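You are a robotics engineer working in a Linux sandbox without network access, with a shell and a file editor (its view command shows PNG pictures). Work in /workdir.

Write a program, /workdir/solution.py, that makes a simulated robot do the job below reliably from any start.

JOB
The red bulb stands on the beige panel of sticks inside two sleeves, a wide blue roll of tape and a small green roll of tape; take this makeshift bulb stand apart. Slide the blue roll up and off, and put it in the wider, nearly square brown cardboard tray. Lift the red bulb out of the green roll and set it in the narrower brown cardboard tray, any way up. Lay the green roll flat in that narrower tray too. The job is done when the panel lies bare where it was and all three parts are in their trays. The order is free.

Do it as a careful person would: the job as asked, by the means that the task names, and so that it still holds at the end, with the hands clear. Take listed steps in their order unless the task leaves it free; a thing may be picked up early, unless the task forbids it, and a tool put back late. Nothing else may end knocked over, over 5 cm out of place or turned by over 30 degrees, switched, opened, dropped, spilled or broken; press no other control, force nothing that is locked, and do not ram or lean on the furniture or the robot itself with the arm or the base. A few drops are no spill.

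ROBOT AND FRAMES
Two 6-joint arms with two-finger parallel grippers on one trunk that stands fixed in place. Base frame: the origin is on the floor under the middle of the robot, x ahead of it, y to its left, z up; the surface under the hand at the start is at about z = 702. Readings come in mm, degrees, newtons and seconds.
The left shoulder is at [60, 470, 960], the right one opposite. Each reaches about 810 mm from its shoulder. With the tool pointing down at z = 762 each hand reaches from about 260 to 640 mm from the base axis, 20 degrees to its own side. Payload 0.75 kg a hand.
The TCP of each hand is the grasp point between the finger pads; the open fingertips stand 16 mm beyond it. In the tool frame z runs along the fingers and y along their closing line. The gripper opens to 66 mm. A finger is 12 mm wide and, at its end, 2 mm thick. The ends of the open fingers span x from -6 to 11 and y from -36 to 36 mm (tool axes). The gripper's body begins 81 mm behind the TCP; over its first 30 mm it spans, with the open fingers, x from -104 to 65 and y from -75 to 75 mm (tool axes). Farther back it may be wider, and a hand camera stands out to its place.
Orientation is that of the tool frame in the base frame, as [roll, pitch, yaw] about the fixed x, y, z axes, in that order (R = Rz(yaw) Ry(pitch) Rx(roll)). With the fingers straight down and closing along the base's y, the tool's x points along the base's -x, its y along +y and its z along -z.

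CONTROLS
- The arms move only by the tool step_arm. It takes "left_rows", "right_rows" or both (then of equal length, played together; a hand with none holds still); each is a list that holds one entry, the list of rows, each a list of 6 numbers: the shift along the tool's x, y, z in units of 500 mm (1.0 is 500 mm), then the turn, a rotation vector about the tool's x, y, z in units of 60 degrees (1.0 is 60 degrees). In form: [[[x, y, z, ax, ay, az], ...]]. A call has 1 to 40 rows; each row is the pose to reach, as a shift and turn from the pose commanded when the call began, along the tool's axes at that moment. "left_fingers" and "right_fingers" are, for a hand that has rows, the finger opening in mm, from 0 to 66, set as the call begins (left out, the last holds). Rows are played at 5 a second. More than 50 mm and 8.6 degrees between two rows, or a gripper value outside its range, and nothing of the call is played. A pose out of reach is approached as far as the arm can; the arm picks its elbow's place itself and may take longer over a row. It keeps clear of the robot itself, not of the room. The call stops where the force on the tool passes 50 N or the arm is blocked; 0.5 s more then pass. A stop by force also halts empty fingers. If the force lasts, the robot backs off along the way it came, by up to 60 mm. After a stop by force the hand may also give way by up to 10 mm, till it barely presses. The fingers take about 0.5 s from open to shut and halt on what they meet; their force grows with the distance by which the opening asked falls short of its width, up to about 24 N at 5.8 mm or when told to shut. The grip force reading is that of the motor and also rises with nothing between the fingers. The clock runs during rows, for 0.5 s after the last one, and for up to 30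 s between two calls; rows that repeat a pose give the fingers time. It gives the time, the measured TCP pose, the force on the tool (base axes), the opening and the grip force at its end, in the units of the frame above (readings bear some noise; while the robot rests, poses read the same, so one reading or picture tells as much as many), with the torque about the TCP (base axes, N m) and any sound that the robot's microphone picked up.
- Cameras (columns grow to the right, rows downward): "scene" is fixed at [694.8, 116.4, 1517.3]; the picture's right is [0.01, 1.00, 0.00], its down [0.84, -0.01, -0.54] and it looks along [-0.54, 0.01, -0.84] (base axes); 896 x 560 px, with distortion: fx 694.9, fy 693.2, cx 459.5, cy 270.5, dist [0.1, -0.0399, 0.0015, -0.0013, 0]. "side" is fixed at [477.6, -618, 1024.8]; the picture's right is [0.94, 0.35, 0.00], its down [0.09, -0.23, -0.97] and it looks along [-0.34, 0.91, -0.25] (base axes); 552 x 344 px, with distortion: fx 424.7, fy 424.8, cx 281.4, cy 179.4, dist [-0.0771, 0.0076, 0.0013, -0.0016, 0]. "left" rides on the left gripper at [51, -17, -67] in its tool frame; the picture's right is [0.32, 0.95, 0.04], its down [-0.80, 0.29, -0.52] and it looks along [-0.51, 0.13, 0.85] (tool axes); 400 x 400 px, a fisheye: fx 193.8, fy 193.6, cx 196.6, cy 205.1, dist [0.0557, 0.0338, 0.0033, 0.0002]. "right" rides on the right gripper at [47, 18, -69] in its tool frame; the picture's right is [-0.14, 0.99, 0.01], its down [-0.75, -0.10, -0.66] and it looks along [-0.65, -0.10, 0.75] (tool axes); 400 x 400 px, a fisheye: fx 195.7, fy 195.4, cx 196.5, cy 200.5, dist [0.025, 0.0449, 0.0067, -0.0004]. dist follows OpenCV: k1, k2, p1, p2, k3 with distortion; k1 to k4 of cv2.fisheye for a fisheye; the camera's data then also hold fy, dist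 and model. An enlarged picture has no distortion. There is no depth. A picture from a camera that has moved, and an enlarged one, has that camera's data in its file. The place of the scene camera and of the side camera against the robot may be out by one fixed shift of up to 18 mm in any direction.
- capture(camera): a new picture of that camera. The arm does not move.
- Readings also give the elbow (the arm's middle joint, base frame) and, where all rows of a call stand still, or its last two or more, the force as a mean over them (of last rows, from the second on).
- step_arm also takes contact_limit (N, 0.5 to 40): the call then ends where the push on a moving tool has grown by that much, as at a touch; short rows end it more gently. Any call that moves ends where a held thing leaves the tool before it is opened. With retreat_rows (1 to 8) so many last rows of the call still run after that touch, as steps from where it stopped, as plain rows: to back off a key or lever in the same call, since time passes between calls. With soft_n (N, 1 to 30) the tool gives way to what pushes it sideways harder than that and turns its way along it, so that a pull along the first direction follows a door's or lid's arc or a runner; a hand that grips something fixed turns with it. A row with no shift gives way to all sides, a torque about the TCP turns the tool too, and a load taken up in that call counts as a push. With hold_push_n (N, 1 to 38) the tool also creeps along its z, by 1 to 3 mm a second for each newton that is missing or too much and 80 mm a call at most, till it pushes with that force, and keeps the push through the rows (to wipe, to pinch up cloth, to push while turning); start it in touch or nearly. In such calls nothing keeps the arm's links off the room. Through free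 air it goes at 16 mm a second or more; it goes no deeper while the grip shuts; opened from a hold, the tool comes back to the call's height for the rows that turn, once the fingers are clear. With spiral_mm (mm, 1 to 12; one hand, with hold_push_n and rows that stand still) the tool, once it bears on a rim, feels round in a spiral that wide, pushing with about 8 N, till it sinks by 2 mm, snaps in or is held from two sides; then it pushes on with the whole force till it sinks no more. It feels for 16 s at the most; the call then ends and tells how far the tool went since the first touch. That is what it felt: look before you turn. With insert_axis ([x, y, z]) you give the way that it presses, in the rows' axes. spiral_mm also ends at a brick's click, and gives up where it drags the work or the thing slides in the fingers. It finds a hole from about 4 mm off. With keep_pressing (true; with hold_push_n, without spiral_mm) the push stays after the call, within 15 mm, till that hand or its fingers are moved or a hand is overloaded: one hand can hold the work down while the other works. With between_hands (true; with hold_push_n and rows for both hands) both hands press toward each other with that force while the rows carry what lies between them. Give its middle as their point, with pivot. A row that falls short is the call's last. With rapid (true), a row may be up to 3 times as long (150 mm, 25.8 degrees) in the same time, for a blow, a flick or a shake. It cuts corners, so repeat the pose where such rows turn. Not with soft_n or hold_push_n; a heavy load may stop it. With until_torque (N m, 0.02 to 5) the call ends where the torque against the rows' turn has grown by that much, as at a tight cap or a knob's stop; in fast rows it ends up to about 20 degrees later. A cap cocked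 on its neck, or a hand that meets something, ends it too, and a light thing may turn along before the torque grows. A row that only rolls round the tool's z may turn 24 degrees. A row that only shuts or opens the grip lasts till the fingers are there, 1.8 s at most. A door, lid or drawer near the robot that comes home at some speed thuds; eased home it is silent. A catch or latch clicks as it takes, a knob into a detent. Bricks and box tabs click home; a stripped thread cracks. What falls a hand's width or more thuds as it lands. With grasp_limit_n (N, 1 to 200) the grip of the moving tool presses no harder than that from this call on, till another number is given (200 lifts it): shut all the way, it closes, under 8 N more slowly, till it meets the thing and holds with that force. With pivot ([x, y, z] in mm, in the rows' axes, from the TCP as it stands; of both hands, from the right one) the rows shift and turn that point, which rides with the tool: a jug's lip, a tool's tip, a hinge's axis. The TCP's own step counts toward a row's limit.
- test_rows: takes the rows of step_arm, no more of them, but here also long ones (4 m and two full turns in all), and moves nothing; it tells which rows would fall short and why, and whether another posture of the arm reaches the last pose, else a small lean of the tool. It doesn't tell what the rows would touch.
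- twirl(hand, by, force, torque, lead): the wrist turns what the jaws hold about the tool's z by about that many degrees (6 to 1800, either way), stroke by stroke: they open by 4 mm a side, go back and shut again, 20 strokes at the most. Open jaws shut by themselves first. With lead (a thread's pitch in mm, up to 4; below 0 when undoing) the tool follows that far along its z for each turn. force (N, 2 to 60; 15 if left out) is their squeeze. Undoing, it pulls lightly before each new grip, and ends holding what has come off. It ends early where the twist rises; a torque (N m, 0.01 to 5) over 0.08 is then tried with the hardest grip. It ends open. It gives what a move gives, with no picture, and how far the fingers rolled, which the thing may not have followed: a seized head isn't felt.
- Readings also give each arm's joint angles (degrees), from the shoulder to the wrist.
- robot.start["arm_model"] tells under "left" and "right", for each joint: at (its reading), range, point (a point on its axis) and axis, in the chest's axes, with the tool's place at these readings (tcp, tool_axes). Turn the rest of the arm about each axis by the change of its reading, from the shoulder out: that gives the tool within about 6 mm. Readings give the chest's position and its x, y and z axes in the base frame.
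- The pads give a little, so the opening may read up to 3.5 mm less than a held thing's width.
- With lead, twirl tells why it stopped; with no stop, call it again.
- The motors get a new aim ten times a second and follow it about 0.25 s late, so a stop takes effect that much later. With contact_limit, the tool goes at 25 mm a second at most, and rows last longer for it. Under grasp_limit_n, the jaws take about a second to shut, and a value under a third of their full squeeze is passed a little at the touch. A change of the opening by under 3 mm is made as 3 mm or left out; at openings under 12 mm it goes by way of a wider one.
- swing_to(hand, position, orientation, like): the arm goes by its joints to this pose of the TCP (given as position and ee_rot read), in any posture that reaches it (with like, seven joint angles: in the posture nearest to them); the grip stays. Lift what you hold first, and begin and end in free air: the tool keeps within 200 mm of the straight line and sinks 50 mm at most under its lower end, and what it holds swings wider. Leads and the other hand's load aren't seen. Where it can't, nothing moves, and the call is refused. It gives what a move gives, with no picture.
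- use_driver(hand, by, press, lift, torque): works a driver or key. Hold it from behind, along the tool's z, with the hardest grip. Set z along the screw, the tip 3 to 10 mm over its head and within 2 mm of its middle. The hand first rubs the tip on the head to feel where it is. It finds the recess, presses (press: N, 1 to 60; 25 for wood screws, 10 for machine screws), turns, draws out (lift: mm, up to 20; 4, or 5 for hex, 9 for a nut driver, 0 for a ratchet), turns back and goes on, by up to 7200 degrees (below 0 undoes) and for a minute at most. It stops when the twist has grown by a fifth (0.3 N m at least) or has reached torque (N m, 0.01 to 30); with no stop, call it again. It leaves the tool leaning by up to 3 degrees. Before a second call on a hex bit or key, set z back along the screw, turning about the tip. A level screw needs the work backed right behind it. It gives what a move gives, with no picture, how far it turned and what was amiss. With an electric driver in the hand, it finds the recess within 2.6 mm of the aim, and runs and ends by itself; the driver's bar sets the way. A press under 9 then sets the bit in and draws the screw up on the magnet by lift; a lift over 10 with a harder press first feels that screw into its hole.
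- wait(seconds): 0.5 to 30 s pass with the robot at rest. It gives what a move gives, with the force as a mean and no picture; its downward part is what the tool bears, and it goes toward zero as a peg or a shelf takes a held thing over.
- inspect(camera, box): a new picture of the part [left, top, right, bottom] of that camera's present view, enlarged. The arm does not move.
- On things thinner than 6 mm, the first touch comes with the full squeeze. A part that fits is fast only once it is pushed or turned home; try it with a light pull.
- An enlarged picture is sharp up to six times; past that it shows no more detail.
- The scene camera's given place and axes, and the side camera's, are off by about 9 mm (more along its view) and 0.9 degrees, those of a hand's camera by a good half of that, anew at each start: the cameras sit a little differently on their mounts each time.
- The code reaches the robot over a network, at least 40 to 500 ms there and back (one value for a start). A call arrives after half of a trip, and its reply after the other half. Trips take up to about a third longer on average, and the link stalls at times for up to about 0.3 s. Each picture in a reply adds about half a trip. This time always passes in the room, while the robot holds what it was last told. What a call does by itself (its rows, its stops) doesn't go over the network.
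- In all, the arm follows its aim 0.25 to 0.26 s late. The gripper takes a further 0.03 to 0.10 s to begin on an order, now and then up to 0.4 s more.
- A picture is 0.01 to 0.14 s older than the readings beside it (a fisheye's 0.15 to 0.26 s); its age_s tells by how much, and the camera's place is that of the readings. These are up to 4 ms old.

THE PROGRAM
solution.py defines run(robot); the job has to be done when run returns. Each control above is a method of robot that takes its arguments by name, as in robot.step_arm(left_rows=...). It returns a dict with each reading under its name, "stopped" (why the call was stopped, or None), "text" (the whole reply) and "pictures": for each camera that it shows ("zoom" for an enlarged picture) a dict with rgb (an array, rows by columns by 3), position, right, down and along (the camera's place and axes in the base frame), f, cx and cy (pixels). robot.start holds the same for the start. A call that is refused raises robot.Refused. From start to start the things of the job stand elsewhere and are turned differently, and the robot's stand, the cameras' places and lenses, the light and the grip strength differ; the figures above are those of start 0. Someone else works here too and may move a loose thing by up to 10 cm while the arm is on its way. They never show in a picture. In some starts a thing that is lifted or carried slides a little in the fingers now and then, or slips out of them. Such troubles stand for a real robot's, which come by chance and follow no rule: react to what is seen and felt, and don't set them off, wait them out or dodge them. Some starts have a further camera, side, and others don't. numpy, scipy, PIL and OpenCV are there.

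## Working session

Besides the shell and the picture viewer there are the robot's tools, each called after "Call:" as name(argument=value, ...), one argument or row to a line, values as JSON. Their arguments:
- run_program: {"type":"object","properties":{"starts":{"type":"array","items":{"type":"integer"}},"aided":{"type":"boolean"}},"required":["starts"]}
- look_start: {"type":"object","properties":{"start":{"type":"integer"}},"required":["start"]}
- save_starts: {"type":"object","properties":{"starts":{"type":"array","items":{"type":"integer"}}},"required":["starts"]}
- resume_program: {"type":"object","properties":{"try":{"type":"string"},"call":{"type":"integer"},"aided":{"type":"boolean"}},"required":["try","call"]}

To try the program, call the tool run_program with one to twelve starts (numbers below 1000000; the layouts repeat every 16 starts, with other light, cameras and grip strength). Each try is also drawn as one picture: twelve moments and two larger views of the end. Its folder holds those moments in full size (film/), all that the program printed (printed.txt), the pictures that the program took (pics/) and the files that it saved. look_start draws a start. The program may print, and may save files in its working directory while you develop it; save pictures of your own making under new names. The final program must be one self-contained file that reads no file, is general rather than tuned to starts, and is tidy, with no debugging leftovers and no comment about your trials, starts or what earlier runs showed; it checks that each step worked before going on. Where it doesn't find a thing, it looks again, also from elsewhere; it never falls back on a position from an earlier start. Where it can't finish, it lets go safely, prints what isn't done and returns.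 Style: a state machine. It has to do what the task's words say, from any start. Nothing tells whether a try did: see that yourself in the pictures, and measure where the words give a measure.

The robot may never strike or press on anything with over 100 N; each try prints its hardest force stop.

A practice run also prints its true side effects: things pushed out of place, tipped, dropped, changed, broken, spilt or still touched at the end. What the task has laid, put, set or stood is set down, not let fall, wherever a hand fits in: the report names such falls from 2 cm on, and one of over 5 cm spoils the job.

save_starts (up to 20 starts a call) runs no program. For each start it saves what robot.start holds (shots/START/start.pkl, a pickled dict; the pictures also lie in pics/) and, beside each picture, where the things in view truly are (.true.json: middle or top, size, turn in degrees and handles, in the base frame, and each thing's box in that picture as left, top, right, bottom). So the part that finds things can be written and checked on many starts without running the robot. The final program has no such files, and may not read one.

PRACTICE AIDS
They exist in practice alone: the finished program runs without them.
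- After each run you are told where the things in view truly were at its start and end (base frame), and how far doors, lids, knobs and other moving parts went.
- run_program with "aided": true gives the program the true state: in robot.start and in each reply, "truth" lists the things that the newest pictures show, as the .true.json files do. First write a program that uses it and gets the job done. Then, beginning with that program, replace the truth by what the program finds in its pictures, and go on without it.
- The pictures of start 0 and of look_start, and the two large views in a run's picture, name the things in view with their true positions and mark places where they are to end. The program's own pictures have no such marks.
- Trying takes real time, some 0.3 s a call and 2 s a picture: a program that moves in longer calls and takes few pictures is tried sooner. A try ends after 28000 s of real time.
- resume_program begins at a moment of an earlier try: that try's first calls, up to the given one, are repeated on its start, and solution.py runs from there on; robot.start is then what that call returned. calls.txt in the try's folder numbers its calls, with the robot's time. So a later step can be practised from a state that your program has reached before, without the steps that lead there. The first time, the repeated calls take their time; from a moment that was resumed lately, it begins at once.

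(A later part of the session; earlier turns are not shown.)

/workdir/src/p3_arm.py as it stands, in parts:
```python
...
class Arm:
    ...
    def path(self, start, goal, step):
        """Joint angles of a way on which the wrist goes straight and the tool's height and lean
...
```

```bash
cd /workdir && cat src/p5_job.py dev/hook.py dev/build.sh dev/ed.py dev/t3.py
```

```text
# ------------------------------------------------------------- state machine

class Job:
    """Each state is a method that returns the next state; None ends the job."""
    MAX_SETBACKS = 14
    MAX_STEPS = 200
    SURVEY = ((430, 230, 160, 0), (410, 90, 215, 0), (320, 20, 110, 0), (470, 330, 180, -10), (500, 40, 135, -25))

    def __init__(self, robot):
        self.robot, self.world = robot, World()
        self.arms = [Arm(robot, name, self.world.belief) for name in ("left", "right")]
        self.cameras = [FixedCamera(name, self.world.belief) for name in ("scene", "side")
                        if name in robot.start["pictures"]]
        self.planner = Planner(self.world, self.arms)
        self.arm, self.parked, self.trained = self.arms[0], set(), set()
        self.part = self.route = self.grip = self.target = self.spots = None
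        self.setbacks = 0

    def run(self):
        state = self.survey
        for step in range(self.MAX_STEPS + 1):
            try:
                state = self.give_up() if step == self.MAX_STEPS else state()
            except (Setback, self.robot.Refused) as trouble:
                print("Setback:", trouble)
                self.setbacks += 1
                state = self.recover if self.setbacks < self.MAX_SETBACKS else self.give_up
            if state is None:
                return

    # --- helpers

    def take(self, camera):
        return View(self.robot.capture(camera=camera.name)["pictures"][camera.name])

    def look(self):
        """Learn from a picture of the working hand. Gives the share that it shows of each thing."""
        arm, grip, view = self.arm, self.grip, self.take(self.arm)
        seen = self.world.learn(arm, view, grip and grip.part)
        if grip:
            self.put_where_held(0.5)
            seen[grip.part] = self.world.observe_held(grip.part, arm, view)
            self.grip = self.planner.grip(grip.part, *arm.true_frame())
        return seen

    def put_where_held(self, doubt):
        position, axes = self.arm.true_frame()
        part = self.grip.part
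        part.put(position + axes @ self.grip.origin, axes @ self.grip.axis, doubt * np.array(part.LOOSE))

    def travel(self, goal):
        self.parked.discard(self.arm)
        self.arm.play(self.planner.way(self.arm, goal, self.grip))

    def park(self, arm):
        if arm not in self.parked:
            place = np.array([330, 0.92 * arm.shoulder[1], max(1020, self.world.table + 220)])
            arm.play(self.planner.way(arm, Pose(place, 180.0, 0.0)))
            self.parked.add(arm)

    def use(self, arm):
        self.park(self.planner.other(arm))
        self.arm = arm

    def view_pose(self, point, height, swing):
        """A pose from which the working hand's camera sees a point of the table past the fingers."""
        arm = self.arm
        back = heading_of(arm.shoulder - point)
        for short in np.arange(0, 400, 15):
            lean = min(short / 2, 25) if abs(swing) > 90 else 0.0
            position = np.r_[point[:2], self.world.table + height] + (short - 2 * lean) * level(back)
            pose = Pose(position - (25 - lean) * level(back + swing), back + swing, lean)
            if arm.spare(arm.joints_for(pose)) > 5 and self.planner.body_room(arm, pose.position, pose.axes) > 20:
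                return pose
        raise Setback("no place to look from")

    def fit_lens(self, arm, views):
        if arm.lens is None:
            arm.lens = place_camera_by_fingers(views, *arm.mount)
        return arm.lens is not None

    def is_home(self, part):
        """Whether the part lies on the floor of its tray, within the walls."""
        tray = self.planner.tray_for(part)
        places, radii = part.balls(part.axis)
        if part is self.world.bulb:
            return (tray.room(part.position + places) > np.r_[radii[0] - 5, np.zeros(len(radii) - 1)]).all()
        over_floor = part.position[2] - tray.position[2] - tray.floor * tray.size
        return tray.room(part.position + places).min() > -2 and over_floor < 4

    # --- states

    def survey(self):
        """Look over the table until the stand and both trays are found."""
        world, arm, views = self.world, self.arms[0], []
        self.use(arm)
        for x, y, heading, lean in self.SURVEY:
            self.travel(Pose(np.array([x, y, 1020.0]), heading, lean))
            views.append((arm, self.take(arm)))
            if not world.bulb.known:
                if len(views) < 3 or not self.fit_lens(arm, [view for _, view in views]):
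                    continue
                fixed = [(camera, self.take(camera)) for camera in self.cameras]
                if not world.find_stand([view for _, view in fixed + views]):
                    continue
                views = fixed + views
            while views:
                world.learn(*views.pop(0))
            if all(thing.known for thing in world.things):
                return self.choose
        raise Setback("not found: " + ", ".join(thing.name for thing in world.things if not thing.known))

    def choose(self):
        """Pick the next part, and the arm and grasp for it."""
        todo = [part for part in self.world.parts if not self.is_home(part)]
        if not todo:
            return self.finish
        self.part = todo[0]
        self.route = self.planner.route(self.part)
        if self.route is None:
            raise Setback("no way to take the %s to its tray" % self.part.name)
        self.use(self.route.arm)
        return self.approach if self.arm in self.trained else self.train

    def train(self):
        """Look at the part from several sides, so that this arm's errors become known."""
        views = []
        self.arm.set_fingers(OPEN)
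        last = np.sign(wrap(self.route.heading - heading_of(self.arm.shoulder - self.part.position))) or 1
        for height, swing in ((190, -60 * last), (130, 20 * last), (150, 130 * last)):
            self.travel(self.view_pose(self.part.position, height, swing))
            views.append(self.take(self.arm))
        if not self.fit_lens(self.arm, views):
            raise Setback("the fingers do not show clearly")
        for view in views:
            self.world.learn(self.arm, view)
        self.trained.add(self.arm)
        return self.choose

    def approach(self):
        """Go over the part and make sure that it is still there."""
        part, planned = self.part, self.part.position
        self.travel(self.planner.grasp_pose(part, *self.route[2:]).moved(60 * UP))
        self.arm.set_fingers(OPEN)
        if not self.look()[part]:
            raise Setback("the %s is not where it was" % part.name)
        if norm(part.position - planned) > 12:
            return self.choose
        if part is self.world.blue and self.planner.nested():
            gap, wanted = self.planner.slot(self.route.heading, self.route.side)
            if gap < wanted:
                return self.make_room
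        return self.grasp

    def make_room(self):
        """Nudge the green roll aside by its hole, so that a finger fits between the rolls."""
        arm, blue, green = self.arm, self.world.blue, self.world.green
        away = self.route.side * level(self.route.heading - 90.0)

        def in_hole():
            return self.planner.grasp_pose(green, *self.route[2:], 8.0, green.size - green.wall / 2)

        arm.set_fingers(0, 10)
        arm.settle(in_hole().moved(22 * UP), 3)
        self.look()
        self.descend(in_hole(), 22)
        shift = blue.position + (blue.hole * blue.size - green.size) * away - green.position
        pushed = in_hole().moved(shift * [1, 1, 0] + (green.hole * green.size - 7) * away)
        arm.settle(pushed, 1.5, 4)
        arm.go(pushed.moved(-6 * away), 4)
        arm.go(pushed.moved(-6 * away + 35 * UP), 10)
        for roll in (blue, green):
            self.world.belief.fade(roll.slots[3:5], 1.0, 4)
        self.world.belief.mean[green.slots[3:5]] += shift[:2]
        arm.set_fingers(OPEN)
        self.look()
        if self.planner.slot(self.route.heading, self.route.side)[0] < 5:
            raise Setback("no room for a finger between the rolls")
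        return self.grasp

    def descend(self, goal, height):
        """Go straight down onto a pose; a finger that lands on something ends the step."""
        for above in (0.65 * height, 0.3 * height, 0):
            self.arm.go(goal.moved(above * UP), 4)
        if self.arm.pose.position[2] > goal.position[2] + 1.5:
            self.arm.go(goal, 4)
        if self.arm.pose.position[2] > goal.position[2] + 3.5:
            raise Setback("the fingers are held up")

    def grasp(self):
        arm, part, planner = self.arm, self.part, self.planner
        planned, clear = part.position, 14 if part is self.world.bulb else planner.full_depth(part) + 6
        arm.settle(planner.exact_grasp(part, self.route).moved((clear + 16) * UP), 4)
        self.look()
        arm.set_fingers(planner.opening(part))
        for _ in range(2):
            if norm(part.position - planned) > 10:
                return self.choose
            arm.settle(planner.exact_grasp(part, self.route).moved(clear * UP), 1.5)
            if not self.look()[part]:
                raise Setback("the %s is not under the hand" % part.name)
            goal = planner.exact_grasp(part, self.route)
            if norm((arm.pose.position - goal.position)[:2]) < 1.5:
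                break
        if norm((arm.pose.position - goal.position)[:2]) > 6:
            return self.choose
        self.descend(goal, clear)
        grip = planner.grip(part, *arm.true_frame())
        arm.set_fingers(0, 14 if part is self.world.bulb else 200)
        if not -6 < arm.gap - planner.width(part) < 6:
            raise Setback("the fingers missed the %s" % part.name)
        centring = grip.foot * [0, 1, 0]
        self.grip = grip._replace(origin=grip.origin - centring, foot=grip.foot - centring)
        return self.lift

    def lift(self):
        """Draw the part straight up, clear of the rolls, and see how it hangs."""
        start = self.arm.pose
        self.arm.go(start.moved(12 * UP), 4)
        self.arm.go(start.moved(38 * UP), 7)
        for part in self.world.parts:
            self.world.belief.fade(part.slots[3:5], 1.0, 2)
        self.check_hold()
        return self.carry

    def check_hold(self):
        if self.arm.gap < self.planner.width(self.part) - 8:
            raise Setback("the %s has left the fingers" % self.part.name)
        return self.look()

    def carry(self):
        """Take the part over its tray, or over a spot from which the other arm can go on."""
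        arm, part, planner = self.arm, self.part, self.planner
        choices = [planner.placing(arm, self.grip, spots, arm.pose.heading)
                   for spots in (planner.tray_spots(part), planner.relay_spots(arm, part))]
        self.relay = choices[1][0] < choices[0][0]
        cost, self.target = choices[int(self.relay)]
        if np.isinf(cost):
            raise Setback("no place within reach for the %s" % part.name)
        self.travel(self.target.moved(40 * UP))
        return self.set_down

    def set_down(self):
        arm, part, planner = self.arm, self.part, self.planner
        tray = planner.tray_for(part)
        for above in (tray.height * tray.size + 6, None):
            if not self.check_hold()[tray] and not self.relay:
                raise Setback("the %s is not where it was" % tray.name)
            spots = planner.relay_spots(arm, part) if self.relay else planner.tray_spots(part)
            away = norm((spots.points - part.position)[:, :2])
            spots = spots._replace(costs=spots.costs + np.where(away < 20, away / 40, np.inf))
            cost, target = planner.placing(arm, self.grip, spots, self.target.heading, [0.0])
            if np.isinf(cost):
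                return self.carry
            if above:
                arm.settle(target.moved(above * UP), 2)
        self.lower(target)
        return self.release

    def lower(self, target):
        """Lower the held part until it bears lightly on what is under it."""
        height = self.arm.pose.position[2] - target.position[2]
        for above in (0.5 * height, 4, -1.5):
            self.arm.go(target.moved(above * UP), 4)

    def release(self):
        arm = self.arm
        self.put_where_held(0.3)
        arm.set_fingers(min(OPEN, arm.gap + 11))
        self.grip = None
        start = arm.pose
        arm.go(start.moved(12 * UP), 4)
        arm.go(start.moved(55 * UP), 10)
        return self.check

    def check(self):
        """See where the part has come to lie."""
        self.arm.set_fingers(OPEN)
        self.look()
        self.travel(self.view_pose(self.part.position, 125, self.present_swing()))
        if not self.look()[self.part]:
            raise Setback("the %s is not where it was set down" % self.part.name)
        return self.choose

    def present_swing(self):
        pose = self.arm.pose
        return np.clip(wrap(pose.heading - heading_of(self.arm.shoulder - pose.position)), -140, 140)

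    def recover(self):
        """Get clear, keep what is still held, and look at everything anew."""
        arm = self.arm
        if not all(thing.known for thing in self.world.things):
            return self.survey
        arm.read(self.robot.wait(seconds=1.0))
        if self.grip and arm.gap < self.planner.width(self.part) - 8:
            self.put_where_held(1.0)
            rest = self.part.size if self.part is self.world.bulb else 0.0
            self.part.put(np.r_[self.part.position[:2], self.world.table + rest + 3], UP, self.part.LOOSE)
            self.grip = None
        if not self.grip:
            arm.set_fingers(min(OPEN, arm.gap + 10))
        arm.go(arm.pose.moved(max(10, self.world.table + 70 - arm.pose.position[2]) * UP), 8)
        return self.search

    def search(self):
        """Find the part and its tray again, with the fixed cameras and from several sides."""
        for camera in self.cameras:
            self.world.learn(camera, self.take(camera), self.grip and self.part)
        if self.arm.lens is None:
            return self.choose
        if self.grip:
            self.look()
            return self.carry
        self.arm.set_fingers(OPEN)
        for thing in (self.planner.tray_for(self.part), self.part):
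            for height, swing in ((160, self.present_swing()), (220, 70), (220, -70)):
                self.travel(self.view_pose(thing.position, height, swing))
                if self.look()[thing] > 0.55:
                    break
        return self.choose

    def finish(self):
        for arm in self.arms:
            self.park(arm)
        print("Done: the panel is bare and all three parts lie in their trays.")

    def give_up(self):
        print("Not done:", ", ".join(part.name for part in self.world.parts if not self.is_home(part)))


def run(robot):
    Job(robot).run()


def run(robot):
    import sys,pickle,time,traceback
    np.set_printoptions(precision=1,suppress=True,linewidth=220)
    out=sys.stdout; sys.stdout=open('log.txt','w',buffering=1)
    NAMES={'red bulb':'red night bulb','blue roll':'masking tape','green roll':'insulating tape','wide tray':'stick tray','narrow tray':'bulb tray'}
    rec=[]; th={}; fresh=set()
    class Rob:
        Refused=robot.Refused; start=robot.start
        def __getattr__(s,k):
            def f(**kw):
                r=getattr(robot,k)(**kw); rec.append((k,kw,r))
                if k=='capture':
                    fresh.clear()
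                    for t in r.get('truth',[]):
                        if 'centre' in t: th[t['name']]=t; fresh.add(t['name'])
                elif k=='step_arm':
                    ex={a:r[a] for a in r if a not in robot.start and 'mean' not in a and 'allow' not in a}
                    if ex: print('   !!',len(rec),str(ex)[:300])
                return r
            return f
    job=Job(Rob()); w=job.world
    def wrapm(cls,name,after=None,before=None):
        f=getattr(cls,name)
        def g(s,*a,**k):
            if before: before(s,*a)
            r=f(s,*a,**k)
            if after: after(s,r,*a)
            return r
        g.__name__=name; setattr(cls,name,g)
    def terr(t):
        T=th.get(NAMES[t.name])
        if not T or NAMES[t.name] not in fresh: return '@%s'%t.position
        c=t.position+(t.axis*t.height*t.size/2 if t is not w.bulb else -t.axis*.585*t.size)
        return 'e%s t%.0f/%d'%(c-T['centre'],np.degrees(np.arccos(min(1,t.axis[2]))),T['tilt'])
    for n in 'survey choose train approach make_room grasp lift carry set_down release check recover search review finish give_up'.split():
        if hasattr(Job,n): wrapm(Job,n,before=lambda s,n=n:print('#',n,'call',len(rec),'cpu %.0f'%time.process_time()))
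    wrapm(World,'learn',after=lambda s,r,cam,*a:print('  see',len(rec),cam.name,' '.join('%s %.1f %s'%(t.name[:2],v,terr(t)) for t,v in r.items() if v)))
    wrapm(World,'observe_held',after=lambda s,r,p,*a:print('  held %.1f'%r,terr(p),'grip',job.grip.origin,'->',job.planner.grip(p,*job.arm.true_frame()).origin,'tilt %.0f'%np.degrees(np.arccos(min(1,p.axis[2])))))
    wrapm(Planner,'route',after=lambda s,r,p:print('  route',p.name,r and (round(float(r.cost),2),r.arm.name,np.array(r[2:]))))
    wrapm(Job,'carry',after=lambda s,r:print('  target',s.relay,s.target.position,np.array(s.target[1:])))
    last=lambda:[r for k,_,r in rec if k!='capture'][-1]
    wrapm(Arm,'go',after=lambda s,r,g,*a:print('    go',len(rec),'h %.1f'%(g.position[2]-w.table),'err',s.pose.position-g.position,'F',last()[s.name+'_force'],'gap',s.gap))
    wrapm(Job,'travel',after=lambda s,r,g:print('    travel',len(rec),g.position,np.array(g[1:]),'err',s.arm.pose.position-g.position,'q',s.arm.joints.round()))
    wrapm(Arm,'set_fingers',after=lambda s,r,*a:print('    fingers',np.array(a),s.gap,last()[s.name+'_gripper_force']))
    try: job.run()
    except Exception: print('CRASH',traceback.format_exc())
    print('end',[(t.name,t.position,round(float(t.size),1)) for t in w.things],'table %.1f'%w.table)
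    pickle.dump((robot.start,rec),open('rec.pkl','wb')); sys.stdout.close(); sys.stdout=out
    print(' | '.join(l.strip()[:70] for l in open('log.txt') if l.startswith(('Setback','Done','Not done','CRASH')))[:400])
cd /workdir; cat src/p*.py > solution.py; [ "$1" = final ] || cat dev/hook.py >> solution.py; python3 -m py_compile solution.py
def sub(f,a,b):
    import glob; f=glob.glob('/workdir/src/p%d*.py'%f)[0]
    s=open(f).read(); assert s.count(a)==1,(a,s.count(a)); open(f,'w').write(s.replace(a,b))
def between(f,a,z,b):
    import glob; f=glob.glob('/workdir/src/p%d*.py'%f)[0]
    s=open(f).read(); assert s.count(a)==1,(a,s.count(a)); i=s.index(a); j=s.index(z,i) if z else len(s); open(f,'w').write(s[:i]+b+s[j:])
import sys; sys.path.insert(0,'dev')
from t1 import *
exec(open('src/p4_plan.py').read()); maps=[]
for s in map(int,sys.argv[1:]):
    d=pickle.load(open(f'shots/{s}/start.pkl','rb'))
    w=World(); rob=types.SimpleNamespace(start=d); A=[Arm(rob,h,w.belief) for h in('left','right')]; cams=[FixedCamera(k,w.belief) for k in('scene','side')]+A
    V=[View(d['pictures'][c.name]) for c in cams]
    for a,v in zip(A,V[2:]): a.lens=place_camera_by_fingers([v],*a.mount)
    ok=w.find_stand(V)
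    for c,v in zip(cams,V):
        if getattr(c,'lens',1) is not None: w.learn(c,v)
    P=Planner(w,A); o='%d %s '%(s,all(t.known for t in w.things)); t0=time.time(); maps.append(np.uint8(np.minimum(w.bare,2)*120))
    for part in w.parts:
        for k in range(2):
            r=P.route(part)
            if not r: o+='| NONE '; break
            g=P.grasp_pose(part,*r[2:]); grip=P.grip(part,g.position,g.axes)
            ch=[P.placing(r.arm,grip,sp,r.heading) for sp in(P.tray_spots(part),P.relay_spots(r.arm,part))]; rel=int(ch[1][0]<ch[0][0]); t=ch[rel][1]
            part.put(t.position+t.axes@grip.origin,t.axes@grip.axis,[1]*6)
            o+='| %s %s %.1f lean %d>%d %s'%(part.name[:3],r.arm.name[0],r.cost,r.lean,t.lean,'RELAY%s'%(part.position-w.table*UP).round() if rel else '')
            if not rel: break
    print(o,'%.0fs'%(time.time()-t0))
if len(maps)==16: cv2.imwrite('pics/z.png',np.vstack([np.hstack(maps[i:i+4]) for i in range(0,16,4)]))
```

```bash
cd /workdir && python3 - <<'E'
import sys; sys.path.insert(0,'dev'); from ed import *
sub(5,"self.part = self.route = self.grip = self.target = self.spots = None\n        self.setbacks = 0","self.part = self.route = self.grip = self.target = None\n        self.relay, self.setbacks = False, 0")
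E
sh dev/build.sh
```

```text
(no output)
```

Call:
run_program(
  starts=[0],
  aided=true,
)

```text
start 0: the program ran to its end; ended at 236 s after 132 calls; force stops 0; side effects: none; picture: runs/007_start0/film.png
truly, at the start (base frame, mm): masking tape middle [362.0, 169.0, 717.0], turned 69.0 degrees; stick tray middle [422.0, -14.0, 709.0], turned -89.0 degrees; red night bulb middle [362.0, 169.0, 738.0], turned -75.0 degrees; bulb tray top [258.0, 7.0, 706.0], turned -98.0 degrees; insulating tape middle [362.0, 169.0, 714.0], turned 165.0 degrees; bulb tray middle [258.0, 7.0, 712.0], turned -98.0 degrees; popsicle stick middle [529.0, -54.0, 703.0], turned 157.0 degrees; popsicle stick middle [540.0, -144.0, 703.0], turned -13.0 degrees; popsicle stick middle [453.0, 416.0, 703.0], turned -32.0 degrees; popsicle stick middle [533.0, -191.0, 703.0], turned -2.0 degrees; stick panel middle [362.0, 169.0, 704.0], turned -89.0 degrees; popsicle stick middle [563.0, -3.0, 703.0], turned -126.0 degrees; hot glue stick middle [517.0, -273.0, 711.0], turned -90.0 degrees; popsicle stick middle [520.0, 442.0, 703.0], turned -6.0 degrees; hot glue stick middle [533.0, -274.0, 711.0], turned -88.0 degrees; refill tray middle [541.0, -274.0, 709.0], turned -89.0 degrees
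truly, at the end (base frame, mm): masking tape middle [422.0, -8.0, 718.0], turned 57.0 degrees; stick tray middle [422.0, -14.0, 709.0], turned -89.0 degrees; red night bulb middle [265.0, 46.0, 723.0], turned 45.0 degrees; bulb tray top [256.0, 10.0, 706.0], turned -98.0 degrees; insulating tape middle [256.0, -21.0, 715.0], turned -167.0 degrees; popsicle stick middle [453.0, 416.0, 703.0], turned -32.0 degrees; wooden peg middle [479.0, -429.0, 707.0], turned -77.0 degrees; beige peg jaw middle [486.0, -425.0, 707.0], turned to -0.0 degrees (shut 0.0, open 19.0); popsicle stick middle [481.0, 502.0, 703.0], turned -60.0 degrees; popsicle stick middle [520.0, 442.0, 703.0], turned -6.0 degrees; wooden peg middle [521.0, -435.0, 707.0], turned -97.0 degrees; brown peg jaw middle [529.0, -434.0, 707.0], turned to -0.0 degrees (shut 0.0, open 19.0); popsicle stick middle [511.0, 572.0, 703.0], turned 9.0 degrees; hot glue stick middle [517.0, -273.0, 711.0], turned -90.0 degrees; hot glue stick middle [533.0, -274.0, 711.0], turned -88.0 degrees; paint pot lid middle [564.0, 632.0, 750.0], turned -53.0 degrees
truly, parts that move: beige peg jaw turns from 0 (shut) to 19 (open) degrees: -0 at the start, -0 to -0 on the way, -0 at the end; brown peg jaw turns from 0 (shut) to 19 (open) degrees: -0 at the start, -0 to -0 on the way, -0 at the end
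Done: the panel is bare and all three parts lie in their trays.
```

```bash
cd /workdir && cat runs/007_start0/log.txt | cut -c1-220; cat runs/007_start0/printed.txt | tail -5; ls runs/007_start0
```

```text
# survey call 0 cpu 0
    travel 2 [ 430.  230. 1020.] [160   0] err [-0.3  0.1 -0.1] q [-33.  16.  76.   0.  88. -13.]
    travel 4 [ 410.   90. 1020.] [215   0] err [-1.1  0.9 -2.6] q [-48.  35.  46.   0.  99. -83.]
    travel 6 [ 320.   20. 1020.] [110   0] err [ 0.  -1.1 -3.1] q [-60.  37.  43.   1. 101.  10.]
  see 9 scene bl 1.0 e[-3.   0.3  6.2] t0/0 re 1.0 e[-3.1 -0.   6.4] t0/0 gr 0.7 e[-2.8  0.3  7. ] t0/0 wi 1.0 e[-4.1  1.9  5.5] t1/1 na 1.0 e[-1.9  1.5  6.2] t0/0
  see 9 side bl 0.7 e[-4.1 -2.8 11.3] t0/0 re 0.7 e[-3.9 -3.1 12. ] t0/0 wi 1.0 e[-4.5 -0.8 11.2] t1/1 na 1.0 e[-3.2 -1.9 11.3] t0/0
  see 9 left bl 1.0 e[-6.1 -4.6  7.7] t0/0 re 1.0 e[-5.9 -5.1  8.4] t0/0 wi 1.0 e[-6.2 -3.2  7.7] t1/1 na 1.0 e[-4.5 -4.3  7.8] t0/0
  see 9 left bl 1.0 e[-7.3 -3.5  7.4] t0/0 re 1.0 e[-7.3 -3.7  8.1] t0/0 gr 0.5 e[-7.2 -3.8  8.4] t0/0 wi 1.0 e[-7.2 -1.3  7.4] t1/1 na 0.9 e[-5.5 -2.3  7.4] t0/0
  see 9 left bl 1.0 e[-6.  -2.1  6.2] t0/0 re 1.0 e[-5.9 -2.3  6.9] t0/0 gr 0.6 e[-5.8 -2.3  7.4] t0/0 wi 1.0 e[-6.3 -0.1  6.2] t1/1 na 1.0 e[-4.9 -0.8  6.3] t0/0
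# choose call 9 cpu 2
  route red bulb (2.08, 'left', array([-156.,   45.,    1.]))
# train call 9 cpu 3
    fingers [66.] 66.0 0.1
    travel 11 [349.3 142.7 898.5] [74.3  0. ] err [ 1.  -0.3 -3.5] q [-49.  22.  93.   3.  65.  57.]
    travel 13 [378.6 155.9 838.5] [154.3   0. ] err [-2.1  2.2 -4.7] q [-45.  29.  95.   3.  56. -19.]
    travel 15 [358.6 191.6 858.5] [264.3   0. ] err [-0.1  1.  -1.9] q [ -44.   20.  104.    3.   55. -128.]
  see 16 left bl 1.0 e[-5.1 -2.   6.1] t0/0 re 1.0 e[-5.1 -2.1  6.8] t0/0 gr 0.5 e[-5.2 -1.7  7.5] t0/0 wi 0.8 e[-5.8 -0.5  6.3] t1/1 na 0.8 e[-4.4 -0.9  6.3] t0/0
  see 16 left bl 1.0 e[-5.8 -1.4  3. ] t0/0 re 1.0 e[-5.7 -1.6  3.9] t0/0 gr 0.5 e[-5.7 -1.5  4.6] t0/0 wi 0.6 e[-6.  -1.   3.2] t1/1 na 0.5 e[-5.1 -1.6  3.4] t0/0
  see 16 left bl 1.0 e[-5.9 -1.3  2.6] t0/0 re 1.0 e[-5.8 -1.8  3.5] t0/0 gr 0.6 e[-5.8 -2.   4.1] t0/0 na 0.4 e[-5.5 -1.8  2.9] t0/0
# choose call 16 cpu 4
  route red bulb (2.28, 'left', array([-150.,   45.,    1.]))
# approach call 16 cpu 6
    travel 17 [361.9 170.5 815.4] [-150.   45.] err [ 0.2 -0.5 -1.2] q [-29.  43.  85. -35.  81. -42.]
    fingers [66.] 66.0 0.1
  see 19 left bl 1.0 e[-5.4 -1.1  2.5] t0/0 re 1.0 e[-5.3 -1.5  3.4] t0/0 gr 0.5 e[-4.8 -1.2  4. ] t0/0 wi 0.5 e[-5.6 -0.6  2.7] t1/1 na 1.0 e[-5.2 -1.3  2.8] t1/0
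# grasp call 19 cpu 6
    go 20 h 80.4 err [ 1.4 -0.2 -0.6] F [-9.9, 6.7, 6.0] gap 66.0
  see 21 left bl 1.0 e[-5.4 -1.   2.5] t0/0 re 1.0 e[-5.5 -1.4  3.3] t0/0 gr 0.5 e[-5.  -1.1  3.8] t0/0 wi 0.5 e[-5.6 -0.5  2.6] t1/1 na 1.0 e[-5.4 -1.2  2.7] t1/0
    fingers [66.] 66.0 0.0
    go 23 h 64.4 err [ 1.  -1.2  1.1] F [-6.8, 3.8, 5.9] gap 66.0
    go 24 h 64.4 err [-2.9  0.  -2.3] F [-5.1, 1.9, 3.6] gap 66.0
    go 25 h 64.4 err [-1.6  1.7 -3.2] F [14.2, -7.6, -9.1] gap 66.0
    go 26 h 64.4 err [-0.8 -0.2 -0.7] F [9.8, -2.9, -7.5] gap 66.0
  see 27 left bl 1.0 e[-5.2 -0.9  2.3] t0/0 re 1.0 e[-5.3 -1.4  3. ] t0/0 gr 0.5 e[-5.1 -1.   3.4] t0/0 wi 0.5 e[-5.4 -0.5  2.5] t1/1 na 1.0 e[-5.2 -1.2  2.4] t1/0
    go 28 h 59.5 err [ 2.3 -1.1  1.8] F [-9.8, 6.2, 5.4] gap 66.0
    go 29 h 54.6 err [-0.2  0.1 -0.7] F [3.9, -1.4, 4.8] gap 66.0
    go 30 h 50.4 err [ 0.4 -1.   0.3] F [-10.7, 5.0, 7.3] gap 66.0
    fingers [ 0 14] 38.5 13.2
# lift call 31 cpu 6
    go 32 h 62.1 err [-0.2  1.  -1.1] F [14.1, -7.4, -11.8] gap 38.5
    go 33 h 88.1 err [-0.7 -0.2  0.2] F [14.2, -7.8, -9.3] gap 38.5
  see 34 left bl 0.6 e[-5.3 -0.9  2.3] t0/0 wi 0.5 e[-5.4 -0.4  2.5] t0/1 na 1.0 e[-5.1 -1.1  2.4] t1/0
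  held 1.0 e[-6.3 -1.   0.8] t0/1 grip [3.  0.  6.1] -> [2.9 1.1 8.4] tilt 0
# carry call 34 cpu 6
    travel 36 [266.8  39.8 777.2] [318. -20.] err [-1.   3.  -0.1] q [-63.  52.  64.  -4.  82. 162.]
  target False [266.8  39.8 737.2] [318. -20.]
# set_down call 36 cpu 7
  see 37 left bl 0.5 e[-6.2 -0.8  1.7] t0/0 gr 0.6 e[-5.5 -0.7  1.4] t0/0 na 0.8 e[-6.2 -1.3  1.6] t0/0
  held 1.0 e[-5.5 -1.3  2.1] t66/65 grip [2.9 1.1 8.4] -> [3.6 0.7 6. ] tilt 66
    go 38 h 56.7 err [-0.2  0.4 -2. ] F [-2.6, 4.9, 5.0] gap 38.5
    go 39 h 56.7 err [-0.7  1.2 -1.4] F [-7.7, 14.0, 2.0] gap 38.5
  see 40 left bl 0.5 e[-6.4 -1.3  1.3] t0/0 na 0.8 e[-6.5 -1.6  1.3] t0/0
  held 1.0 e[-5.9 -0.9  1.6] t65/65 grip [3.6 0.7 6. ] -> [2.9 0.7 5.8] tilt 65
    go 41 h 42.6 err [0.9 0.2 1.1] F [-8.6, 15.6, 4.7] gap 38.5
    go 42 h 34.4 err [ 1.  -2.1  2. ] F [-4.6, 11.3, 6.5] gap 38.5
    go 43 h 28.9 err [ 1.3 -1.3  0.2] F [-7.6, 15.4, 7.7] gap 38.5
# release call 43 cpu 7
    fingers [49.5] 49.5 0.0
    go 45 h 38.8 err [ 0.8  0.4 -1. ] F [8.2, -18.9, -9.3] gap 49.5
    go 46 h 81.8 err [-0.2  2.3 -0.2] F [0.3, 0.6, -7.9] gap 49.5
# check call 46 cpu 7
    fingers [66.] 65.5 0.0
  see 48 left bl 0.6 e[-6.7 -0.8  1.4] t0/0 re 1.0 e[-5.2 -2.7 -1.4] t64/77 gr 0.8 e[-6.1 -0.3  0.8] t1/0 na 1.0 e[-5.3 -2.8  1.4] t0/0
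    travel 49 [245.1  46.4 828.3] [-24.4   0. ] err [ 0.9 -0.5  1.4] q [-67.  31.  90.   3.  57. 139.]
  see 50 left bl 0.9 e[-6.5 -1.   1.2] t0/0 re 0.9 e[-5.  -2.6 -1.5] t64/77 gr 1.0 e[-6.6 -1.5  0.8] t1/0 wi 0.4 e[-6.2 -0.4  0.9] t0/1 na 1.0 e[-5.5 -1.7  1.2] t0/0
# choose call 50 cpu 8
  route blue roll (0.57, 'left', array([ 6., 10.,  1.]))
# approach call 50 cpu 8
    travel 51 [345.6 210.2 788.5] [ 6. 10.] err [-0.7 -2.   6.8] q [-47.  21. 117.  16.  33. 117.]
    fingers [66.] 65.5 0.1
  see 53 left bl 1.0 e[-6.2 -1.   0.4] t0/0 gr 1.0 e[-6.2 -1.3 -0.2] t1/0 wi 0.6 e[-6.3 -0.5  0.3] t0/1
# make_room call 53 cpu 8
    fingers [ 0 10] 0.0 12.9
    go 55 h 51.6 err [-0.6 -1.3  2.6] F [-6.8, 8.0, 7.3] gap 0.0
  see 56 left bl 0.8 e[-6.3 -1.1  0.4] t0/0 gr 0.8 e[-6.6 -1.3 -0.4] t0/0 wi 0.5 e[-6.5 -0.5  0.2] t0/1
    go 57 h 43.8 err [ 0.9 -1.5  1.5] F [-3.6, 3.8, 5.5] gap 0.0
    go 58 h 36.1 err [ 0.2 -1.5  0.3] F [-3.3, 3.8, 6.4] gap 0.0
    go 59 h 29.5 err [ 0.7  2.2 -0.6] F [-4.7, 5.4, 6.7] gap 0.0
    go 60 h 29.5 err [-1.  -1.   0.2] F [-5.2, 8.3, 5.3] gap 0.0
    go 61 h 29.5 err [ 2.1 -0.1  5. ] F [8.0, -10.4, -8.6] gap 0.0
    go 62 h 64.5 err [ 0.1 -1.1  0.6] F [7.2, -7.5, -8.8] gap 0.0
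    fingers [66.] 65.8 0.1
  see 64 left bl 1.0 e[-6.3 -1.   0.5] t0/0 gr 1.0 e[-6.2 -1.5 -0.4] t0/0 wi 0.6 e[-6.4 -0.4  0.3] t0/1
# grasp call 64 cpu 9
    go 65 h 65.6 err [ 2.2 -1.9  1.3] F [8.9, -9.0, -7.0] gap 65.8
  see 66 left bl 0.9 e[-6.3 -0.9  0.4] t0/0 gr 0.7 e[-6.2 -1.7 -0.5] t0/0
    fingers [27.1] 26.8 0.1
    go 68 h 49.6 err [ 1.9 -0.1 -0.4] F [-7.1, 6.7, 6.8] gap 26.8
    go 69 h 49.6 err [ 2.5 -3.   1.7] F [8.2, -8.7, -9.1] gap 26.8
    go 70 h 49.6 err [ 0.2  0.8 -0.3] F [8.5, -7.8, -7.6] gap 26.8
  see 71 left bl 0.8 e[-6.3 -1.   0.5] t0/0 gr 0.3 e[-6.3 -1.6 -0.5] t0/0
    go 72 h 41.4 err [ 3.2 -2.6  1.6] F [-6.3, 7.4, 6.2] gap 26.8
    go 73 h 33.2 err [ 0.9 -2.  -0.1] F [0.4, -2.0, 6.0] gap 26.8
    go 74 h 26.3 err [-0.1  0.3  0.6] F [1.3, -2.1, 6.2] gap 26.8
    fingers [  0 200] 16.0 24.2
# lift call 75 cpu 9
    go 76 h 38.4 err [-1.3  0.7 -0.7] F [7.9, -8.6, -8.5] gap 16.0
    go 77 h 64.4 err [-2.4 -1.2 -0.7] F [3.5, -3.3, -10.3] gap 16.0
  see 78 left gr 0.4 e[-7.5 -2.7 -0.9] t0/0
  held 0.8 e[-5.5 -2.8  1.8] t1/0 grip [ 1.6 43.1 23.6] -> [ 0.7 43.7 23. ] tilt 1
# carry call 78 cpu 9
    travel 79 [415.7  36.1 767.8] [-6.5 10. ] err [-2.4 -1.9 -2.1] q [-54.  52.  65.  12.  56. 128.]
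  target False [415.7  36.1 727.8] [-6.5 10. ]
# set_down call 79 cpu 9
  see 80 left re 0.9 e[-8.2 -1.7 -2.4] t64/77 wi 0.6 e[-6.1 -0.7 -0.4] t0/1
  held 0.8 e[-5.9 -2.2 -1.7] t1/0 grip [ 0.7 43.7 23. ] -> [ 0.9 43.8 23.2] tilt 1
    go 81 h 44.4 err [-2.2 -1.5 -2.8] F [-0.7, 1.4, 4.2] gap 16.0
    go 82 h 44.4 err [-1.6 -0.6 -5.9] F [12.5, -17.8, -7.1] gap 16.0
    go 83 h 44.4 err [-2.2  2.  -4.8] F [1.3, -2.3, -8.9] gap 16.0
    go 84 h 44.4 err [ 1.3 -2.9  2.7] F [-0.1, -0.3, -7.6] gap 16.0
  see 85 left re 0.8 e[-9.1 -1.7 -2.1] t64/77 wi 0.7 e[-6.  -0.7 -0.3] t0/1
  held 0.8 e[-6.  -2.1 -1.7] t1/2 grip [ 0.9 43.8 23.2] -> [ 0.9 43.6 23.1] tilt 1
    go 86 h 36.6 err [ 0.  -1.4  0.8] F [-11.0, 15.7, 4.1] gap 16.0
    go 87 h 30.0 err [ 1.2 -1.5 -0.4] F [-13.7, 16.7, 5.0] gap 16.0
    go 88 h 24.5 err [ 0.  -1.6  2. ] F [4.4, -4.7, 4.7] gap 16.0
# release call 88 cpu 10
    fingers [27.] 27.0 0.0
    go 90 h 37.7 err [-2.9 -3.4  1.4] F [10.9, -15.4, -9.5] gap 27.0
    go 91 h 80.7 err [-1.1  0.8  0.5] F [9.6, -15.2, -7.7] gap 27.0
# check call 91 cpu 10
    fingers [66.] 66.0 0.0
  see 93 left bl 0.9 e[-6.2 -1.8 -0.9] t0/1 re 1.0 e[-8.8 -2.6 -2. ] t64/77 wi 0.8 e[-6.3 -1.  -0.1] t0/1 na 0.4 e[-5.8 -1.5  0.4] t0/0
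    travel 94 [391.1  -5.7 826.9] [-9.5  0. ] err [-5.  -2.6 -0.8] q [-57.  57.  42.   3.  80. 134.]
  see 95 left bl 1.0 e[-6.4 -1.8 -0.1] t0/1 re 1.0 e[-7.  -2.6 -1. ] t64/77 gr 0.9 e[-8.1 -1.  -0.2] t0/0 wi 0.9 e[-6.6 -1.1  0.5] t0/1 na 1.0 e[-6.8 -1.3  1.2] t0/0
# choose call 95 cpu 10
  route green roll (0.21, 'left', array([-180.,   10.,   -1.]))
# approach call 95 cpu 11
    travel 96 [359.3 194.9 785.9] [-180.   10.] err [-0.8 -1.9  1.8] q [-40.  32. 100.  -6.  54. -34.]
    fingers [66.] 66.0 0.1
  see 98 left re 0.3 e[-6.7 -2.9 -1.1] t64/77 gr 1.0 e[-7.7 -0.5 -0.8] t0/0
# grasp call 98 cpu 11
    go 99 h 59.1 err [-1.9 -2.3  1.9] F [-9.0, 7.1, 5.5] gap 66.0
  see 100 left gr 1.0 e[-7.7 -0.7 -1.1] t0/0
    fingers [24.1] 24.2 0.1
    go 102 h 43.1 err [-2.8 -0.   0.1] F [2.6, -3.2, 5.6] gap 24.2
    go 103 h 43.1 err [-2.4  2.3 -2.1] F [-11.7, 8.4, 4.0] gap 24.2
    go 104 h 43.1 err [ 0.5 -1.2 -0.9] F [-0.9, 2.8, -0.7] gap 24.2
    go 105 h 43.1 err [-3.6  1.  -2. ] F [8.6, -8.2, -10.0] gap 24.2
  see 106 left gr 0.8 e[-7.7 -0.5 -1.2] t0/0
    go 107 h 43.1 err [-1.9 -2.5  3. ] F [-0.5, 0.6, -7.6] gap 24.2
    go 108 h 43.1 err [ 0.4  0.2 -0.4] F [-6.6, 6.0, 6.0] gap 24.2
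  see 109 left gr 0.9 e[-7.8 -0.6 -1.4] t0/0
    go 110 h 36.1 err [ 0.2 -0.8 -0.7] F [-6.7, 6.5, 5.2] gap 24.2
    go 111 h 29.1 err [-0.3 -0.1  0.4] F [-9.4, 6.6, 6.6] gap 24.2
    go 112 h 23.1 err [ 1.  -0.9  0.5] F [-7.7, 5.7, 4.6] gap 24.2
    fingers [  0 200] 13.0 23.8
# lift call 113 cpu 11
    go 114 h 35.7 err [-3.   1.1 -0.2] F [10.3, -7.2, -9.7] gap 13.0
    go 115 h 61.7 err [0.8 0.9 0.6] F [-1.5, 1.8, -10.0] gap 13.0
  see 116 left 
  held 0.8 e[-7.  -0.5 -1.7] t2/2 grip [  2.8 -22.9  21.6] -> [  0.2 -21.6  20. ] tilt 2
# carry call 116 cpu 11
    travel 117 [241.7  -4.  765.8] [204.   8.] err [-1.9  6.1 -6.2] q [-67.  46.  77.  -6.  57. -85.]
  target False [241.7  -4.  725.8] [204.   8.]
# set_down call 117 cpu 12
  see 118 left re 0.4 e[-6.3 -1.1 -1.5] t64/77 na 0.7 e[-7.3 -1.3  0.1] t0/0
  held 0.8 e[-6.9 -0.8 -0.9] t2/1 grip [  0.2 -21.6  20. ] -> [  1.4 -21.4  19.6] tilt 2
    go 119 h 49.7 err [ 0.3  3.8 -3. ] F [2.7, -3.0, 4.4] gap 13.0
    go 120 h 49.7 err [ 1.  -0.3 -0.8] F [-3.7, 9.0, 0.6] gap 13.0
  see 121 left re 0.3 e[-6.5 -1.3 -1.6] t64/77 na 0.8 e[-7.3 -1.2  0.2] t0/0
  held 0.8 e[-6.5 -0.7 -1.5] t1/3 grip [  1.4 -21.4  19.6] -> [  1.  -21.6  19.4] tilt 1
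    go 122 h 36.2 err [ 1.1 -0.3 -0.3] F [-2.2, 5.0, 4.3] gap 13.0
    go 123 h 27.5 err [ 0.2 -1.1  0.9] F [-5.9, 14.9, 4.8] gap 13.0
    go 124 h 22.0 err [ 1.3 -2.1  1.1] F [2.0, -2.9, 3.8] gap 13.0
# release call 124 cpu 12
    fingers [24.] 24.0 0.1
    go 126 h 34.1 err [-1.3  2.2 -3.8] F [6.3, -16.7, -8.8] gap 24.0
    go 127 h 77.1 err [ 0.4 -1.7  0.3] F [0.8, -1.0, -8.0] gap 24.0
# check call 127 cpu 12
    fingers [66.] 66.0 0.0
  see 129 left bl 0.5 e[-5.5 -0.5 -0.7] t1/1 re 1.0 e[-4.  -0.8 -1.9] t64/77 gr 1.0 e[-6.3 -0.5 -1.5] t1/0 wi 0.3 e[-6.6 -1.  -0.4] t0/1 na 1.0 e[-7.6 -1.6  0.4] t0/0
    travel 130 [272.6 -11.7 826.6] [203.7   0. ] err [-0.5  0.7 -0.7] q [-67.  43.  69.   2.  67. -90.]
  see 131 left bl 0.7 e[-5.8 -0.8 -0.5] t1/1 re 1.0 e[-4.9 -1.4 -1.5] t64/77 gr 1.0 e[-6.3 -0.4 -1.6] t1/0 wi 0.6 e[-6.3 -1.  -0.3] t0/1 na 1.0 e[-7.1 -1.4  0.5] t0/0
# choose call 131 cpu 13
# finish call 131 cpu 13
Done: the panel is bare and all three parts lie in their trays.
end [('blue roll', array([416.3,  -8.8, 706.1]), 51.6), ('red bulb', array([268. ,  37.5, 726.6]), 20.2), ('green roll', array([249.7, -21.6, 704.2]), 29.9), ('wide tray', array([415.8, -15. , 702.4]), 78.2), ('narrow tr
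Done: the panel is bare and all three parts lie in their trays.
calls.txt
film
film.png
log.txt
pics
printed.txt
rec.pkl
solution.py
```

View /workdir/runs/007_start0/film.png

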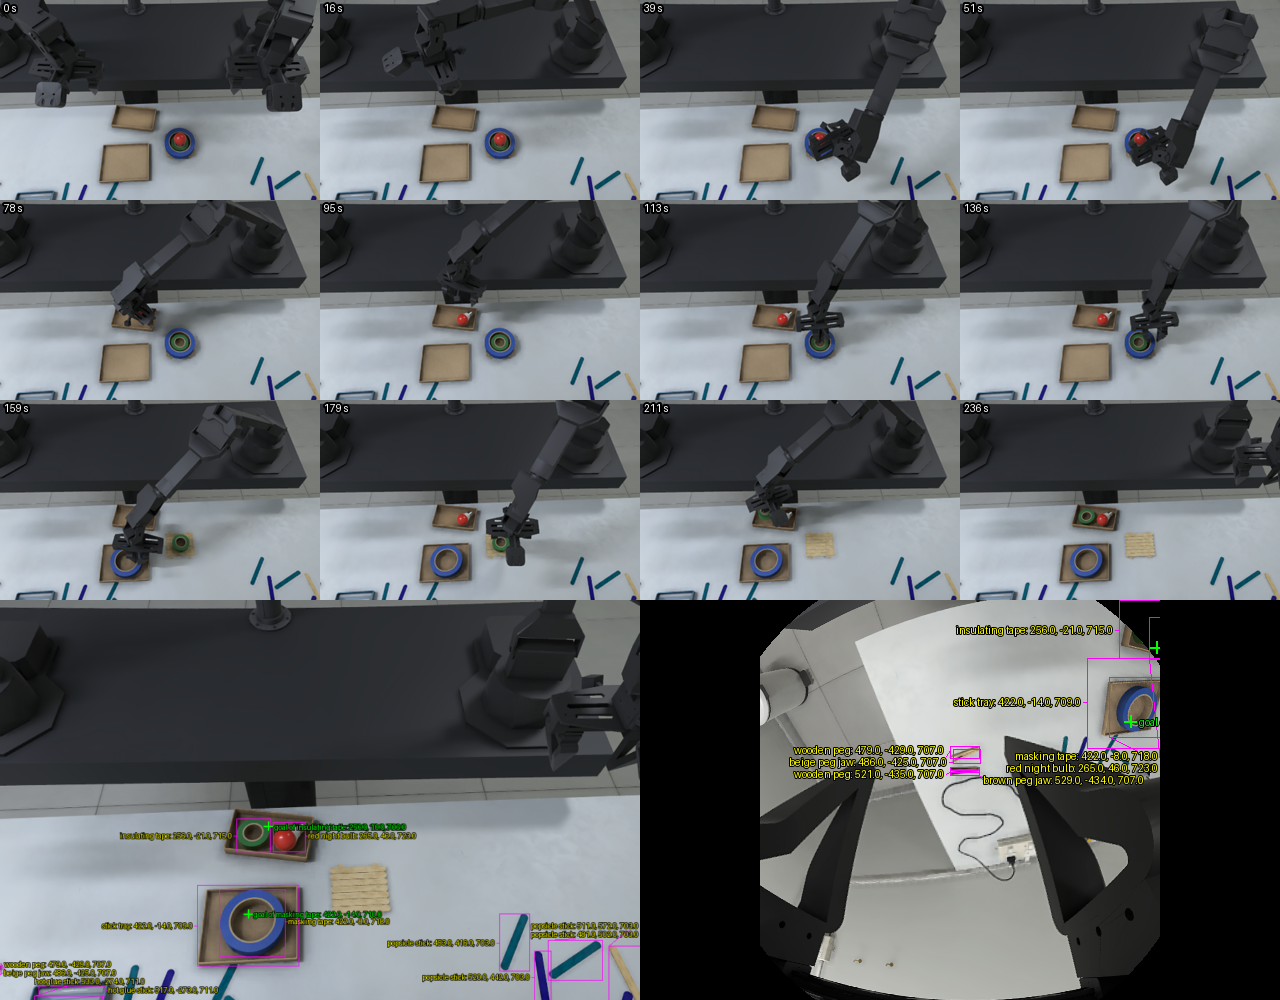

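```bash
cd /workdir && ls runs/007_start0/pics | head -5; ls runs/007_start0/film; python3 - <<'E'
import pickle
s,rec=pickle.load(open('runs/007_start0/rec.pkl','rb'))
print([t for t in s['truth'] if t['name'] in('red night bulb','stick panel')])
E
du -sh runs/007_start0; df -h . | tail -1; nproc
```

```text
000_left.json
000_left.png
000_right.json
000_right.png
000_scene.json
00_0s.png
01_16s.png
02_39s.png
03_51s.png
04_78s.png
05_95s.png
06_113s.png
07_136s.png
08_159s.png
09_179s.png
10_211s.png
11_236s.png
[{'name': 'red night bulb', 'centre': [362.0, 169.0, 738.0], 'size': [41.0, 41.0, 65.0], 'yaw': -75.0, 'tilt': 0, 'foot_top_z': [705.0, 770.0]}, {'name': 'stick panel', 'centre': [362.0, 169.0, 704.0], 'size': [98.0, 99.0, 4.0], 'yaw': -89.0, 'tilt': 0, 'foot_top_z': [702.0, 705.0]}]
34M	runs/007_start0
/dev/vda        252G  1.8G   80G   3% /
2
```

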